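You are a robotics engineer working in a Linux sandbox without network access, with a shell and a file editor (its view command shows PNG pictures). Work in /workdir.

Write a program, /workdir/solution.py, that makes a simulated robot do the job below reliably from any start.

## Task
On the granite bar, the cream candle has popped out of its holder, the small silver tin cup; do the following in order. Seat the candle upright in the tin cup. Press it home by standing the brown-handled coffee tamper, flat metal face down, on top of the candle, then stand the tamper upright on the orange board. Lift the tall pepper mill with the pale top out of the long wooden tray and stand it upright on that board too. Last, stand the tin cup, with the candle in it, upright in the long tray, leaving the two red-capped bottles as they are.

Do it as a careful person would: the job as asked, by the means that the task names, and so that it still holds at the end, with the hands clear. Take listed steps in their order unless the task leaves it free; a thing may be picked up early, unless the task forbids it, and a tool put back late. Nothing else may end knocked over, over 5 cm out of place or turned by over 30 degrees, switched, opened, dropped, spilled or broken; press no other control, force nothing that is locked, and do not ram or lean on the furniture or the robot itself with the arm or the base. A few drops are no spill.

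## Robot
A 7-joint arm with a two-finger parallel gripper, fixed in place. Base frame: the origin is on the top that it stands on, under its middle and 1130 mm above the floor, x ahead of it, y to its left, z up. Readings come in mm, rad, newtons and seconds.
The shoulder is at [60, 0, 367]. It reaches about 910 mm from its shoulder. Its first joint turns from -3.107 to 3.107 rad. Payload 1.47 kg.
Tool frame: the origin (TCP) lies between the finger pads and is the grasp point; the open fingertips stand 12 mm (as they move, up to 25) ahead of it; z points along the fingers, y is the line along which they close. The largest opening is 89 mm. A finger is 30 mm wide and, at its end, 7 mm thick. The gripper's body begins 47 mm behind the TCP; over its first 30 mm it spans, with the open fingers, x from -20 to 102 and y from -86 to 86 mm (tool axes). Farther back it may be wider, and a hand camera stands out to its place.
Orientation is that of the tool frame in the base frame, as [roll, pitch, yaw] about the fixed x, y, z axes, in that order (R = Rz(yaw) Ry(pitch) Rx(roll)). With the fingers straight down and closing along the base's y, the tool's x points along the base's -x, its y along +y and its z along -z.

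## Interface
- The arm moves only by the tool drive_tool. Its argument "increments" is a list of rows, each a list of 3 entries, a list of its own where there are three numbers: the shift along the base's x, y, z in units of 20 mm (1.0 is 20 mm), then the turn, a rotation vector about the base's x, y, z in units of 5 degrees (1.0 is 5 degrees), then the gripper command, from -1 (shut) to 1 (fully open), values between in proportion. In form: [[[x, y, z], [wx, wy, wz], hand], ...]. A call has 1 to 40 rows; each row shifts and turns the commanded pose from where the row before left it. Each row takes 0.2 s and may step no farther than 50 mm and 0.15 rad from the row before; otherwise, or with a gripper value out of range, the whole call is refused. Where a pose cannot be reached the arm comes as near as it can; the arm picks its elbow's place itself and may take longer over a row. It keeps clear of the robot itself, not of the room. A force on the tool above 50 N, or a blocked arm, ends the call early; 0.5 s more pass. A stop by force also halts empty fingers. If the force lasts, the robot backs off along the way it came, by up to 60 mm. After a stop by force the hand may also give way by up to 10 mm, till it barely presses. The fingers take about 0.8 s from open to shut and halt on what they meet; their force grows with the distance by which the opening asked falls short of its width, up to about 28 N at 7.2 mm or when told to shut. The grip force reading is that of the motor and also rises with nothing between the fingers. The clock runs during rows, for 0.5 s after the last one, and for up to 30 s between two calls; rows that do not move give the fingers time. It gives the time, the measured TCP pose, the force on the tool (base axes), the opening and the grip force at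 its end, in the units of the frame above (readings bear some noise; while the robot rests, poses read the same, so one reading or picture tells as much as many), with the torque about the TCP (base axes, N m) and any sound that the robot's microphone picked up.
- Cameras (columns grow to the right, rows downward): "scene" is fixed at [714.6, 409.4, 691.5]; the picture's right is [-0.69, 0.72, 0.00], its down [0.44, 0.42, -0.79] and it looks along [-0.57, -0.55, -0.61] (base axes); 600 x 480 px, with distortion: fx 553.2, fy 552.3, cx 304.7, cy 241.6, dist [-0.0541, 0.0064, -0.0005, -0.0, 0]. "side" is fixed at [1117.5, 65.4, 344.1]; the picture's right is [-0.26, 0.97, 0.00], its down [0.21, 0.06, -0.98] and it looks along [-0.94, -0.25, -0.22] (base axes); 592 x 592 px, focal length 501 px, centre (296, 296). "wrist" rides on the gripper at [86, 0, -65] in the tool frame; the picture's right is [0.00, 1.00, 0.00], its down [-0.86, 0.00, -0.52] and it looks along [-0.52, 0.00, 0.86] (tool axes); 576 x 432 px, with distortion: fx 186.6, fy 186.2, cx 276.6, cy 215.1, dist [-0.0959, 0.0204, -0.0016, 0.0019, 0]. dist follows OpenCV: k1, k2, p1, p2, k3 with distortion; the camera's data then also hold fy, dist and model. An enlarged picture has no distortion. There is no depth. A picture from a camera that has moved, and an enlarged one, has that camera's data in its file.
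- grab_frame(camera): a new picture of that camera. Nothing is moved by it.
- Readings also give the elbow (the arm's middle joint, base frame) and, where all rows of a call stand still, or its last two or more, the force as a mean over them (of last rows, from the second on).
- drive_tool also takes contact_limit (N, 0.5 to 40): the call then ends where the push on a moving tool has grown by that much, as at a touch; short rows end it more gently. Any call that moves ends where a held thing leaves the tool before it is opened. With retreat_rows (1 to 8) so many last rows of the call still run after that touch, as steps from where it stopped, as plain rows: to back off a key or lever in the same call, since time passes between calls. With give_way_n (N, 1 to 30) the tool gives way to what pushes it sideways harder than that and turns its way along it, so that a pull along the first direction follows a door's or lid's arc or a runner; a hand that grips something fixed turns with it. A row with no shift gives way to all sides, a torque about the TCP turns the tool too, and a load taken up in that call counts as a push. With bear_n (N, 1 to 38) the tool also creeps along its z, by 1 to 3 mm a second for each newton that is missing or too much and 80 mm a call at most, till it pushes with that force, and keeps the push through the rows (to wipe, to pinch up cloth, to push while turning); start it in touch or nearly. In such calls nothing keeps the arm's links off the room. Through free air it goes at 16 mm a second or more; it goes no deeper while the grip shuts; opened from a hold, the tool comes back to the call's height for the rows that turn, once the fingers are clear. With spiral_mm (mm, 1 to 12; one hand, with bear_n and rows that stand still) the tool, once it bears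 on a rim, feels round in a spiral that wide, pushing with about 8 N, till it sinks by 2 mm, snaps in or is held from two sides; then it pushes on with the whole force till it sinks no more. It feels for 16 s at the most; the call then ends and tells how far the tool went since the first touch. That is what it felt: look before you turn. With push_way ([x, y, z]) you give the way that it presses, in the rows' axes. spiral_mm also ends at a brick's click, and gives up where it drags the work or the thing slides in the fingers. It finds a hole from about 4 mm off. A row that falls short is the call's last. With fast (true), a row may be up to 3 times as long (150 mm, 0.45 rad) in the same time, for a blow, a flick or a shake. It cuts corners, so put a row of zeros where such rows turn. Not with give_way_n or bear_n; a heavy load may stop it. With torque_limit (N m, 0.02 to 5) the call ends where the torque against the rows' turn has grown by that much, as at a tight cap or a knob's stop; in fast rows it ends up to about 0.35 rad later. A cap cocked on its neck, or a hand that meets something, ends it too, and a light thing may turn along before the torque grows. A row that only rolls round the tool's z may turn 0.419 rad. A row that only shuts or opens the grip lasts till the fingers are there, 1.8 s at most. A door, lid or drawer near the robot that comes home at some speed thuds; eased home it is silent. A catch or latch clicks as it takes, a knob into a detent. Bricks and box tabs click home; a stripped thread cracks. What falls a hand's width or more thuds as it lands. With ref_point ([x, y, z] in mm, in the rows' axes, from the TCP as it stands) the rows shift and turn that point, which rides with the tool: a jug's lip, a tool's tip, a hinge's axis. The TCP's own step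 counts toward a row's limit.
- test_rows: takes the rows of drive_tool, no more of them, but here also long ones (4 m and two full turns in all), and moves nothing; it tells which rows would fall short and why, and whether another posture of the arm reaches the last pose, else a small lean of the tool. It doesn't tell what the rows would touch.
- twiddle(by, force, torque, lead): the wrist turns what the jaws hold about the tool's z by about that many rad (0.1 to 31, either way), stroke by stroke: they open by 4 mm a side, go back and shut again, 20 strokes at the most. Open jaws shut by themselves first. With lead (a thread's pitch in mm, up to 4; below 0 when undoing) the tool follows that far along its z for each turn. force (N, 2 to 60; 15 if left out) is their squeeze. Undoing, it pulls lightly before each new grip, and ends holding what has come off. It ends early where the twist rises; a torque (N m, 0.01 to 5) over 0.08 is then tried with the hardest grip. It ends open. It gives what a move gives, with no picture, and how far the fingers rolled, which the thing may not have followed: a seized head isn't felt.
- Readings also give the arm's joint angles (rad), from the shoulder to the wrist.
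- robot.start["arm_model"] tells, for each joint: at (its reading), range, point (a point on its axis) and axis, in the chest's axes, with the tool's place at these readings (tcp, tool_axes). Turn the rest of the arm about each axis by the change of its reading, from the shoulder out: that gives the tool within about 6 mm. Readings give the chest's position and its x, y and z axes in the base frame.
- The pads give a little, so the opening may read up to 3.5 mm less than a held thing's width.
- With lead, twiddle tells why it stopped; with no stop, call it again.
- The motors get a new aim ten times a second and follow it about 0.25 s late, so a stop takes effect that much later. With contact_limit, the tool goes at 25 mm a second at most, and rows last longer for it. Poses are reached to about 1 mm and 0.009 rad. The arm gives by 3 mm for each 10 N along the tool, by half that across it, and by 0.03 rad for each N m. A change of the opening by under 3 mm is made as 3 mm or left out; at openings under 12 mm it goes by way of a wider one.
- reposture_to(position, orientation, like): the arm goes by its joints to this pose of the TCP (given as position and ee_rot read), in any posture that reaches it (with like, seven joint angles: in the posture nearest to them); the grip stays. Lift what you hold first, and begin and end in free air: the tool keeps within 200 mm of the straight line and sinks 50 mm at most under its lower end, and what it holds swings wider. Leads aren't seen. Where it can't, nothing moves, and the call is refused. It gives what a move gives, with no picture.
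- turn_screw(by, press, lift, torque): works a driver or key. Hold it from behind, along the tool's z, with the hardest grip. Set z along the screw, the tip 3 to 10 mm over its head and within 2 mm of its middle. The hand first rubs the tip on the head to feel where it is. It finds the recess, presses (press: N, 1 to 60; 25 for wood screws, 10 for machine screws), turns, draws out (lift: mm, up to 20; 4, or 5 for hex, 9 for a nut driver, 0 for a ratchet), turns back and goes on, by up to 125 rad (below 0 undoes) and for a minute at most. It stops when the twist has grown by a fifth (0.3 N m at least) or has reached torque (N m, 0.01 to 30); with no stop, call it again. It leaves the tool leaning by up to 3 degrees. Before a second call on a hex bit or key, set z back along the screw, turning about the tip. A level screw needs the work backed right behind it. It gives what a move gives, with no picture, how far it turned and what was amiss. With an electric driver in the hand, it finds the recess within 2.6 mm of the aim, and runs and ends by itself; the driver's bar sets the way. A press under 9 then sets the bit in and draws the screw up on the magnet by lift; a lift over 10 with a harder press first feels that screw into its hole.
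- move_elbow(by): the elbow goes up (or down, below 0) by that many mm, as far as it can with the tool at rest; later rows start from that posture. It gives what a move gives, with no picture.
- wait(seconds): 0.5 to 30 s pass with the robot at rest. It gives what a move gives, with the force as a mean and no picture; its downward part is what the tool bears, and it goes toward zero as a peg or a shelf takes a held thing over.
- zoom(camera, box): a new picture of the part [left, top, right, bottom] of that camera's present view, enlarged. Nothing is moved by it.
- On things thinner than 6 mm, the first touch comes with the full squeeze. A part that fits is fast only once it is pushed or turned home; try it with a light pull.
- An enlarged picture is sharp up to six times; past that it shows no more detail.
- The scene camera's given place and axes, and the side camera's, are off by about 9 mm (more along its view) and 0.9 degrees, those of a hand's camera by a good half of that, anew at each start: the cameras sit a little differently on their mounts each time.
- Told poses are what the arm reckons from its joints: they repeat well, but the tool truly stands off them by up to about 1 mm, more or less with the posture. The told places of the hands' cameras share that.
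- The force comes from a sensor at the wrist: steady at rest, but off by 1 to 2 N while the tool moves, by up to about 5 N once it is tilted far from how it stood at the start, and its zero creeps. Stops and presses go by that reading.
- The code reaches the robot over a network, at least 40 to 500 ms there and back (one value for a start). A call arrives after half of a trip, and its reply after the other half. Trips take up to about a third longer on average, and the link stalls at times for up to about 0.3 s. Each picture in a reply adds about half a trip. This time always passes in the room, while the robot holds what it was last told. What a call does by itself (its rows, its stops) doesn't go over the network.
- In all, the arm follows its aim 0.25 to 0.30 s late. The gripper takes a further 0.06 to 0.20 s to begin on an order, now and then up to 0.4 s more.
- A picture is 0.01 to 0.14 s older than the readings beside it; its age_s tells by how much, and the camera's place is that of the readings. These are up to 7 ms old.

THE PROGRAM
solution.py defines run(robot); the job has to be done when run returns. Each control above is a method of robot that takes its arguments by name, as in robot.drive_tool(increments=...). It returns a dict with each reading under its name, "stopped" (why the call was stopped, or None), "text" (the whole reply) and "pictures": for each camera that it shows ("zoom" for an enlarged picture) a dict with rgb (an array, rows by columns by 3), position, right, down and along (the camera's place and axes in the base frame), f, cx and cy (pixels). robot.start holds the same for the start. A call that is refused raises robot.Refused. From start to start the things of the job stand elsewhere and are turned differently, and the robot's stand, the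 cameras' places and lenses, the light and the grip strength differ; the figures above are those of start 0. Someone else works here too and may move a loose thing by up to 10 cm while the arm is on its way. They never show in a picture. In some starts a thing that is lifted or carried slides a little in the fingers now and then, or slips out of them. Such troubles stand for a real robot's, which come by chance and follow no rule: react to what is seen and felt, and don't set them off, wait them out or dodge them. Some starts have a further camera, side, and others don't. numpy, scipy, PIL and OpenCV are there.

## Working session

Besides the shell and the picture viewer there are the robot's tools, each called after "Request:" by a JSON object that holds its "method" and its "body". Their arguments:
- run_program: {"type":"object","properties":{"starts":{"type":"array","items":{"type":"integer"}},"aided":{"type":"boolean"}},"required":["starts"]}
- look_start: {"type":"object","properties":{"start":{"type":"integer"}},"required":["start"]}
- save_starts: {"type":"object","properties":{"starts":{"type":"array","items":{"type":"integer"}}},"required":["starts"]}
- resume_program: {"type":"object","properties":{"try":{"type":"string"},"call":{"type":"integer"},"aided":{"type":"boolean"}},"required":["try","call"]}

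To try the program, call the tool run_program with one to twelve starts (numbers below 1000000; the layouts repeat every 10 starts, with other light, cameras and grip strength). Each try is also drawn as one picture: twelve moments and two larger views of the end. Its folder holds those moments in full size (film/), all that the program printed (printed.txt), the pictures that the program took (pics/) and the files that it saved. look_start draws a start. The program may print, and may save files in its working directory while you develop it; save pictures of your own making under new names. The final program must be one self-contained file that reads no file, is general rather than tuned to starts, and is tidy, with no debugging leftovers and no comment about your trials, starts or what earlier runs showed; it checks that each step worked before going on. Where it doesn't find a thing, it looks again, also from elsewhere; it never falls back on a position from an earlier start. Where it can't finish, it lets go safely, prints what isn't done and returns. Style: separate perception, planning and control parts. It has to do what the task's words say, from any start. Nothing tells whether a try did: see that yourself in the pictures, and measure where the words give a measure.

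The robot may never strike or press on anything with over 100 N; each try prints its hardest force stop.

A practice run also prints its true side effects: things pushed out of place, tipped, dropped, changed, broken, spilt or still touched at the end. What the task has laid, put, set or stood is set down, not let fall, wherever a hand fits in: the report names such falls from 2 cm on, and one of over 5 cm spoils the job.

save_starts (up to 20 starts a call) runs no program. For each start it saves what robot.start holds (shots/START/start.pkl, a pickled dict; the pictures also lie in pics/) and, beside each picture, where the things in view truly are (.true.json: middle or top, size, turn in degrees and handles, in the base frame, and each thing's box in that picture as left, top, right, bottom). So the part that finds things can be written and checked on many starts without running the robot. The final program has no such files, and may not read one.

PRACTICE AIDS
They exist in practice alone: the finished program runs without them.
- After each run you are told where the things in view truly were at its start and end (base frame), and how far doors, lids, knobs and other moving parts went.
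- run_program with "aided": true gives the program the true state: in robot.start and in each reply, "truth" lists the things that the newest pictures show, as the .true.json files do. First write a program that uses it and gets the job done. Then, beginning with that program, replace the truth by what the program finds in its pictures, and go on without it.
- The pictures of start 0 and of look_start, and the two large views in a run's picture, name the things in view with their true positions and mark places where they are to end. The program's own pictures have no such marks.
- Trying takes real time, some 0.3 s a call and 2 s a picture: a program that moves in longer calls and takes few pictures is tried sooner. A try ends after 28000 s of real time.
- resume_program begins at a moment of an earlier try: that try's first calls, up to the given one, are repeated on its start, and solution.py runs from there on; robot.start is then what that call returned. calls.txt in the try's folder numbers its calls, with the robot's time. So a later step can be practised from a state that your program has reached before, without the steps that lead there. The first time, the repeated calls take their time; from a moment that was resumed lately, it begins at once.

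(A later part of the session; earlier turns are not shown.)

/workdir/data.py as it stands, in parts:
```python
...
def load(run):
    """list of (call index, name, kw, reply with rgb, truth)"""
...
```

View /workdir/runs/010_start15/film.png

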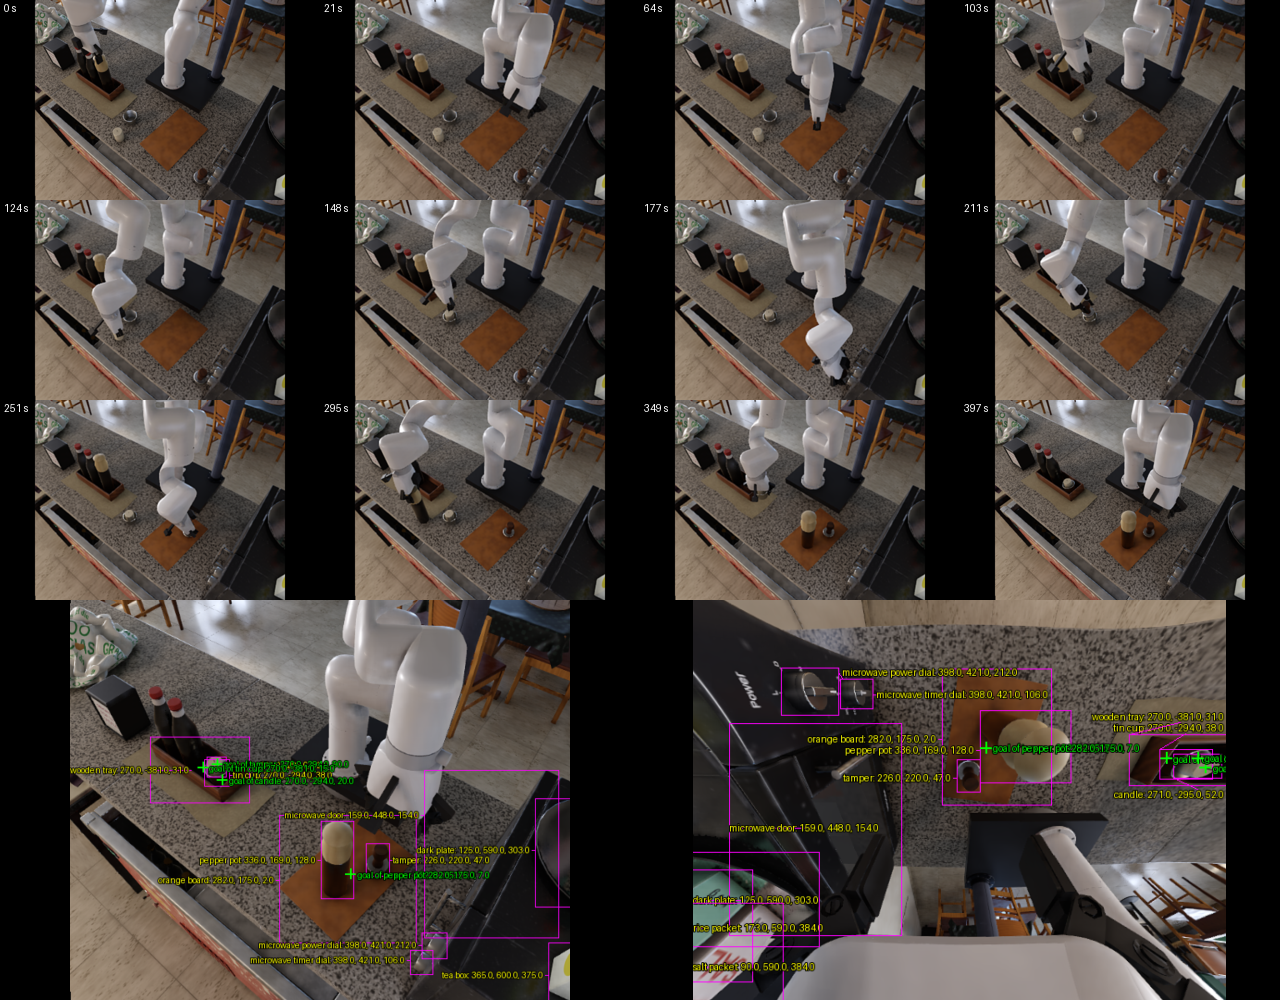

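```bash
cd /workdir && grep -n -A75 "STEP press" runs/010_start15/log.txt | grep -v refit | cut -c1-170 | head -70; python3 - <<'E'
import pickle
rec=pickle.load(open('/workdir/runs/010_start15/rec.pkl','rb'))
last=None
for i,(n,kw,r,t) in enumerate(rec):
    for k,v in t.items():
        if 'dial' in k or 'microwave' in k:
            if i==0: print(v)
E
```

```text
87:=== STEP press the candle home with the tamper
88- #51 drive_ 9  t 152.7 [347.5, -58.3, 349.8] F [-0.2, 0.0, -0.2] w 63.6 0.0 
89- #52 drive_ 9  t 155.5 [347.8, -59.6, 150.0] F [-0.2, 0.2, -0.1] w 63.6 0.0 
91- #55 drive_ 10  t 160.0 [347.7, -58.6, 350.7] F [-0.4, 0.3, -0.1] w 63.6 0.0 
92-grasps [(6.3, [-75.0, 0.0, 30.0]), (7.0, [-75.0, 0.0, 40.0]), (8.2, [90.0, 0.0, -50.0])]
93- #56 test every row is in reach
94- #57 drive_ 15  t 164.9 [397.6, 309.5, 350.2] F [-0.3, -0.3, 0.1] w 63.6 0.0 
95- #58 drive_ 1  t 166.8 [397.9, 309.0, 350.1] F [-0.41, -0.25, 0.03] w 67.6 0.0 
97- #60 drive_ 11  t 170.8 [388.5, 345.5, 133.1] F [-0.4, -0.1, 0.1] w 67.6 0.0 
99- #63 drive_ 18 {'contact_limit': 6} t 177.0 [378.7, 381.5, 68.3] F [-0.6, 0.1, -0.1] w 67.6 0.1 
100- #64 drive_ 1  t 179.2 [379.1, 381.4, 68.1] F [-0.36, 0.2, 0.22] w 39.2 27.9 
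101-placings 1.21 [-75.04   0.    29.79]
102- #66 test every row is in reach
103- #67 drive_ 4  t 182.8 [378.3, 380.4, 82.9] F [-1.3, -2.1, -5.7] w 39.2 27.9 
104-      T tamper [379.0, 379.0, 57.0] 0
105-load tamper [-0.   -0.27  0.05] 0.94 ERR [-0.4 -0.   0.3]
106- #69 drive_ 7  t 186.1 [370.1, 324.6, 84.2] F [-0.3, 0.1, -3.4] w 39.2 27.4 
107-      T tamper [371.0, 324.0, 59.0] 0
108-load tamper [-0.13 -0.3  -0.29] 0.77 ERR [-0.2 -0.6 -0.3]
109- #71 drive_ 13  t 190.6 [359.7, 175.3, 84.2] F [-0.2, 0.2, -3.4] w 39.2 27.3 
110-      T tamper [361.0, 175.0, 58.0] 0
111-load tamper [ 0.   -0.3  -0.29] 0.7 ERR [-0.4 -0.7  0.6]
112- #73 drive_ 14  t 195.2 [351.2, 14.8, 88.9] F [-0.5, -0.1, -3.7] w 39.2 27.6 
113-      T tamper [352.0, 13.0, 63.0] 0
114-      T tamper [352.0, 14.0, 63.0] 0
115-load tamper [ 0.39 -0.24 -0.03] 0.69 ERR [-0.2 -0.4 -0.1]
117- #75 drive_ 8  t 198.7 [351.1, 14.8, 163.2] F [-0.3, -0.3, -3.2] w 39.2 28.0 
118-      T tamper [352.0, 13.0, 137.0] 0
119-      T tamper [352.0, 14.0, 137.0] 0
120-load tamper [ 0.72 -0.29 -0.64] 0.77 ERR [-0.5 -0.6 -0.1]
122- #77 drive_ 8  t 202.4 [347.6, -57.5, 164.0] F [-0.3, 0.1, -3.1] w 39.2 28.0 
123-      T tamper [348.0, -59.0, 138.0] 0
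124-load tamper [ 0.11 -0.37 -0.44] 0.87 ERR [-0.2  0.1  0.3]
126- #79 drive_ 20 {'contact_limit': 4} t 206.7 [347.1, -57.2, 142.6] F [-0.6, -0.3, -3.3] w 39.2 27.7 ['stopped in row 12: the force on the tool changed by as much as wa
127-      T candle [348.0, -58.0, 39.0] 0
128-      T tamper [348.0, -59.0, 117.0] 0
129- #80 drive_ 14 {'bear_n': 25.0, 'push_way': [0, 0, -1]} t 210.5 [352.2, -60.0, 142.2] F [-2.67, 1.04, 19.69] w 39.2 27.5 
130-      T candle [349.0, -59.0, 39.0] 2
131-      T tamper [352.0, -61.0, 117.0] 2
132-pressed 22.99 -0.1
133- #81 drive_ 1  t 212.6 [352.2, -60.0, 142.4] F [-0.54, -0.1, -0.43] w 59.2 0.1 
134-      T candle [348.0, -58.0, 39.0] 1
135-      T tamper [351.0, -60.0, 117.0] 1
136- #82 drive_ 9  t 215.4 [358.1, -98.4, 206.6] F [-0.5, -0.3, -0.2] w 59.2 0.0 
137- #83 drive_ 3  t 217.2 [361.4, -100.8, 216.2] F [-0.6, -0.4, 0.0] w 59.2 0.1 
139- #86 drive_ 20 {'contact_limit': 6} t 223.7 [348.1, -56.3, 141.1] F [-0.6, -0.1, 0.0] w 59.2 0.1 
140- #87 drive_ 1  t 225.9 [348.2, -56.5, 141.4] F [-0.49, -0.17, 0.24] w 39.2 27.7 
141-      T candle [348.0, -59.0, 39.0] 1
142-      T tamper [349.0, -60.0, 117.0] 1
143-placings 1.51 [-29.96   0.    29.51]
144- #89 test every row is in reach
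145- #90 drive_ 4  t 229.7 [348.4, -56.9, 163.0] F [-0.2, -0.4, -3.6] w 39.2 27.8 
146-      T tamper [349.0, -61.0, 138.0] 1
147-load tamper [ 0.53  0.14 -0.66] 0.89 ERR [ 0.3  0.9 -0.4]
149- #92 drive_ 8  t 233.3 [321.6, 11.5, 163.0] F [-0.2, -0.4, -3.6] w 39.2 27.8 
150-      T tamper [323.0, 8.0, 138.0] 1
151-load tamper [ 0.1   0.23 -0.39] 0.82 ERR [ 0.   0.6 -0. ]
153- #94 drive_ 8  t 237.0 [322.3, 11.3, 83.3] F [-0.5, -0.4, -3.3] w 39.2 27.6 
154-      T tamper [324.0, 8.0, 59.0] 1
155-load tamper [-0.31  0.08  0.32] 0.6 ERR [ 0.   0.5 -0.3]
157- #96 drive_ 11  t 241.1 [285.2, 101.4, 84.0] F [-0.4, -0.2, -3.7] w 39.2 27.5 
158-      T tamper [288.0, 99.0, 59.0] 1
159-load tamper [0.25 0.05 0.24] 0.67 ERR [-0.2  0.6 -0.2]
160- #98 drive_ 13  t 245.6 [222.0, 222.6, 84.1] F [-0.1, -0.2, -3.6] w 39.2 27.4 
161-      T tamper [225.0, 220.0, 60.0] 1
162-load tamper [ 0.17  0.81 -0.24] 0.64 ERR [-0.1  0.7 -1. ]
```

```bash
cd /workdir && python3 - <<'E'
import pickle,json,glob,numpy as np
import solution as S
from scipy.spatial.transform import Rotation
for s in range(10):
    T={}
    for f in glob.glob(f'shots/{s}/pics/*.true.json'):
        d=json.load(open(f))
        for t in (d if isinstance(d,list) else d.get('things',d.get('truth'))): T[t['name']]=t
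    print(s,'tamper',T['tamper']['centre'],[ (k,v['centre'],v.get('size'),v.get('turn')) for k,v in T.items() if 'timer' in k or 'door' in k])
E
```

```text
0 tamper [371.0, 135.0, 43.0] []
1 tamper [418.0, 211.0, 43.0] []
2 tamper [377.0, 188.0, 43.0] []
3 tamper [371.0, 182.0, 43.0] [('microwave timer dial', [398.0, 321.0, 106.0], None, None)]
4 tamper [439.0, 240.0, 43.0] [('microwave timer dial', [398.0, 321.0, 106.0], None, None), ('microwave door', [159.0, 348.0, 154.0], None, None)]
5 tamper [380.0, 380.0, 43.0] []
6 tamper [400.0, 214.0, 43.0] []
7 tamper [401.0, 313.0, 43.0] []
8 tamper [390.0, 316.0, 43.0] []
9 tamper [400.0, 431.0, 43.0] [('microwave timer dial', [398.0, 471.0, 106.0], None, None), ('microwave door', [159.0, 498.0, 154.0], None, None)]
```

```bash
cd /workdir && ls runs; python3 - <<'E'
import pickle,glob,numpy as np
for d in sorted(glob.glob('runs/0*start*')):
    try: rec=pickle.load(open(d+'/rec.pkl','rb'))
    except: continue
    if d<'runs/008': continue
    t=rec[-1][3]
    first={}
    for r in rec:
        for k,v in r[3].items(): first.setdefault(k,v)
    if 'microwave timer dial' in t:
        print(d, first['tamper']['centre'], t['microwave timer dial']['centre'], np.round(np.subtract(t['microwave timer dial']['centre'],first['tamper']['centre']))[:2])
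print(t['microwave timer dial']); print(t['microwave door'])
E
```

```text
002_start0
003_start0
004_start0
004_start1
004_start2
004_start3
004_start4
004_start5
005_start11
005_start16
005_start3
005_start4
005_start7
005_start9
006_start9
007_start0
007_start3
007_start7
007_start9
008_start0
008_start3
008_start7
008_start9
009_start1
009_start2
009_start3
009_start4
009_start5
009_start6
009_start8
010_start10
010_start11
010_start12
010_start15
010_start17
010_start4
runs/008_start0 [371.0, 135.0, 43.0] [398.0, 321.0, 106.0] [ 27. 186.]
runs/008_start3 [371.0, 182.0, 43.0] [398.0, 321.0, 106.0] [ 27. 139.]
runs/008_start7 [401.0, 313.0, 43.0] [398.0, 421.0, 106.0] [ -3. 108.]
runs/008_start9 [400.0, 431.0, 43.0] [398.0, 471.0, 106.0] [-2. 40.]
runs/009_start1 [418.0, 211.0, 43.0] [398.0, 321.0, 106.0] [-20. 110.]
runs/009_start2 [377.0, 188.0, 43.0] [399.0, 320.0, 106.0] [ 22. 132.]
runs/009_start3 [371.0, 182.0, 43.0] [398.0, 321.0, 106.0] [ 27. 139.]
runs/009_start4 [439.0, 240.0, 43.0] [398.0, 321.0, 106.0] [-41.  81.]
runs/009_start5 [380.0, 380.0, 43.0] [398.0, 421.0, 106.0] [18. 41.]
runs/009_start6 [400.0, 214.0, 43.0] [398.0, 321.0, 106.0] [ -2. 107.]
runs/009_start8 [390.0, 316.0, 43.0] [398.0, 421.0, 106.0] [  8. 105.]
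runs/010_start10 [371.0, 135.0, 43.0] [398.0, 321.0, 106.0] [ 27. 186.]
runs/010_start11 [418.0, 211.0, 43.0] [398.0, 321.0, 106.0] [-20. 110.]
runs/010_start12 [377.0, 188.0, 43.0] [398.0, 321.0, 106.0] [ 21. 133.]
runs/010_start15 [380.0, 380.0, 43.0] [398.0, 421.0, 106.0] [18. 41.]
runs/010_start17 [401.0, 313.0, 43.0] [398.0, 421.0, 106.0] [ -3. 108.]
runs/010_start4 [439.0, 240.0, 43.0] [398.0, 321.0, 106.0] [-41.  81.]
{'name': 'microwave timer dial', 'centre': [398.0, 321.0, 106.0], 'handles': [[398.0, 321.0, 106.0]], 'moves': 'turns', 'axis': [0.0, 1.0, 0.0], 'pivot': [398.0, 334.0, 106.0], 'now': -0.0, 'shut_open': [0.0, 300.0]}
{'name': 'microwave door', 'centre': [159.0, 348.0, 154.0], 'handles': [[314.0, 296.0, 154.0]], 'moves': 'turns', 'axis': [0.0, 0.0, -1.0], 'pivot': [-23.0, 334.0, 148.0], 'now': 0.0, 'shut_open': [0.0, 100.0]}
```

```bash
cd /workdir && ls runs/010_start15/pics | grep -E "^0(5[89]|6[0-9])" | head -30; cat mont.py | head -30
```

```text
064_wrist.json
064_wrist.png
065_zoom.json
065_zoom.png
068_wrist.json
068_wrist.png
069_zoom.json
069_zoom.png
import sys,cv2,numpy as np
def mont(ims,out,cols=3,w=None):
    ims=[cv2.imread(i) if isinstance(i,str) else i for i in ims]
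    if w: ims=[cv2.resize(i,(w,int(i.shape[0]*w/i.shape[1])),interpolation=cv2.INTER_AREA) for i in ims]
    H=max(i.shape[0] for i in ims);W=max(i.shape[1] for i in ims)
    rows=(len(ims)+cols-1)//cols
    c=np.zeros((rows*H,cols*W,3),np.uint8)
    for k,i in enumerate(ims):
        if i.ndim==2: i=np.dstack([i]*3)
        c[k//cols*H:k//cols*H+i.shape[0],k%cols*W:k%cols*W+i.shape[1]]=i
    cv2.imwrite(out,c)
if __name__=='__main__':
    mont(sys.argv[4:],sys.argv[1],int(sys.argv[2]),int(sys.argv[3]) or None)
```

```bash
cd /workdir && grep -n -E "^(6[0-9])\b" runs/010_start15/calls.txt | cut -c1-100; ls runs/010_start15/pics | grep png | sed -n '28,50p' | tr '\n' ' '; grep -A22 "STEP press" runs/008_start9/log.txt | grep -v refit | cut -c1-150;  grep -A22 "STEP press" runs/009_start5/log.txt | grep -v refit | cut -c1-150 | tail -12
```

```text
60:60 170.8 s drive_tool
61:61 171.3 s grab_frame
62:62 172.0 s zoom
63:63 177.0 s drive_tool
64:64 179.2 s drive_tool
65:65 179.6 s grab_frame
66:66 180.3 s test_rows
67:67 182.8 s drive_tool
68:68 183.3 s grab_frame
69:69 186.1 s drive_tool
083_wrist.png 086_wrist.png 088_wrist.png 091_wrist.png 093_wrist.png 096_wrist.png 098_wrist.png 105_wrist.png 106_zoom.png 110_wrist.png 113_wrist.png 115_wrist.png 118_wrist.png 120_wrist.png 122_wrist.png 127_wrist.png 128_zoom.png 134_wrist.png 137_wrist.png 138_zoom.png 141_wrist.png 145_wrist.png 147_wrist.png === STEP press the candle home with the tamper
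 #48 drive_ 10  t 130.2 [332.2, -3.5, 349.5] F [0.0, -0.1, -0.4] w 64.0 0.1 
 #49 drive_ 9  t 132.9 [274.3, -2.5, 219.2] F [0.1, 0.2, 0.0] w 64.0 0.0 
 #52 drive_ 7  t 136.0 [274.7, -2.5, 349.7] F [0.0, 0.1, -0.1] w 63.6 0.1 
grasps [(4.7, [-75.0, 0.0, 30.0]), (5.6, [-75.0, 0.0, 40.0]), (6.6, [-60.0, 0.0, 30.0])]
 #53 test every row is in reach
 #54 drive_ 16  t 140.6 [419.1, 362.7, 349.8] F [0.1, 0.0, -0.2] w 64.0 0.1 
 #55 drive_ 1  t 142.1 [419.3, 362.3, 349.5] F [0.08, 0.05, -0.17] w 68.0 0.1 
 #57 drive_ 11  t 145.7 [409.3, 398.7, 131.8] F [0.3, 0.1, -0.4] w 67.6 0.0 
 #60 drive_ 18 {'contact_limit': 6} t 151.0 [399.3, 433.4, 67.8] F [0.0, 0.6, 0.1] w 68.0 0.0 
 #61 drive_ 1  t 152.6 [399.6, 433.1, 68.0] F [-0.21, 0.31, 0.25] w 39.1 28.0 
placings 1.28 [-60.02   0.    29.97]
 #63 test every row is in reach
 #64 drive_ 4  t 155.4 [399.8, 432.7, 83.3] F [-0.2, 0.4, -3.6] w 39.1 28.1 
      T tamper [400.0, 431.0, 58.0] 0
load tamper 0.5 0.91 ERR [ 0.3 -0.1 -0.2]
 #66 drive_ 9  t 158.4 [386.4, 369.4, 84.0] F [-0.3, 0.2, -3.5] w 39.1 28.3 
      T tamper [388.0, 368.0, 58.0] 0
load tamper -0.5 0.7 ERR [-0.2  0.2  0.5]
 #68 drive_ 9  t 161.5 [335.0, 291.8, 84.2] F [-0.3, 0.2, -3.7] w 39.1 28.0 
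 #88 drive_ 18 {'contact_limit': 6} t 237.5 [326.5, 342.4, 66.9] F [-0.2, -0.9, 0.8] w 68.0 0.1 
  pregrip tamper 0.51 0.44 1.0 ERR [-0.2  0.2 -0.5]
 #90 drive_ 1  t 240.3 [326.3, 342.3, 66.8] F [-0.17, -0.88, 1.15] w 38.9 27.6 
placings 0.52 [-45.06   0.    19.88]
 #92 test every row is in reach
 #93 drive_ 4  t 243.8 [326.1, 342.6, 82.6] F [0.1, -0.6, -2.7] w 38.9 28.3 
      T tamper [327.0, 342.0, 58.0] 0
load tamper 0.0 0.84 ERR [-0.1 -0.2  0.3]
 #95 drive_ 8  t 247.1 [348.4, 261.8, 83.1] F [0.0, -0.4, -2.7] w 38.9 27.8 
      T tamper [349.0, 261.0, 59.0] 0
load tamper 0.0 0.79 ERR [ 0.3  0.2 -0.2]
 #97 drive_ 9  t 250.5 [355.0, 165.0, 82.1] F [0.0, -0.6, -2.8] w 38.9 28.2 
```

```bash
cd /workdir && cat data.py | head -50; python3 - <<'E'
import json,glob
for f in sorted(glob.glob('runs/010_start15/pics/*_wrist.json')+glob.glob('runs/010_start15/pics/*_zoom.json')):
    d=json.load(open(f))
    if d.get('position',[0,0,0])[1]>150 and d['position'][2]<300: print(f,d['position'])
E
```

```text
import pickle,glob,cv2,numpy as np,os
def load(run):
    """list of (call index, name, kw, reply with rgb, truth)"""
    rec=pickle.load(open(run+'/rec.pkl','rb'))
    files={c:sorted(glob.glob(f'{run}/pics/*_{c}.png'),key=lambda f:int(os.path.basename(f).split('_')[0])) for c in('wrist','zoom','scene','side')}
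    out=[]
    for i,(name,kw,rep,truth) in enumerate(rec):
        if isinstance(rep,dict):
            for c,p in rep['pictures'].items():
                if files[c]:
                    p['file']=files[c].pop(0); p['rgb']=cv2.imread(p['file'])[:,:,::-1].copy()
        out.append((i,name,kw,rep,truth))
    return out
def shots(run):
    out=[];last=None
    for i,name,kw,rep,truth in load(run):
        if not isinstance(rep,dict): continue
        if 'position' in rep: last=rep
        if name in('grab_frame','zoom'):
            for c,p in rep['pictures'].items(): out.append(dict(i=i,cam=kw['camera'],kind=c,pic=p,reading=last,truth=truth))
    return out
runs/010_start15/pics/026_wrist.json [230.6, 245.4, 234.8]
runs/010_start15/pics/078_wrist.json [417.3, 241.2, 146.3]
runs/010_start15/pics/079_zoom.json [417.3, 241.2, 146.3]
runs/010_start15/pics/083_wrist.json [407.8, 277.3, 81.3]
runs/010_start15/pics/086_wrist.json [406.9, 276.6, 96.3]
runs/010_start15/pics/088_wrist.json [435.5, 239.2, 97.2]
runs/010_start15/pics/122_wrist.json [316.1, 169.3, 97.4]
```

```bash
cd /workdir && python3 mont.py tmp/a.png 2 640 runs/010_start15/pics/{078_wrist,079_zoom,083_wrist,086_wrist}.png
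```

```text
(no output)
```

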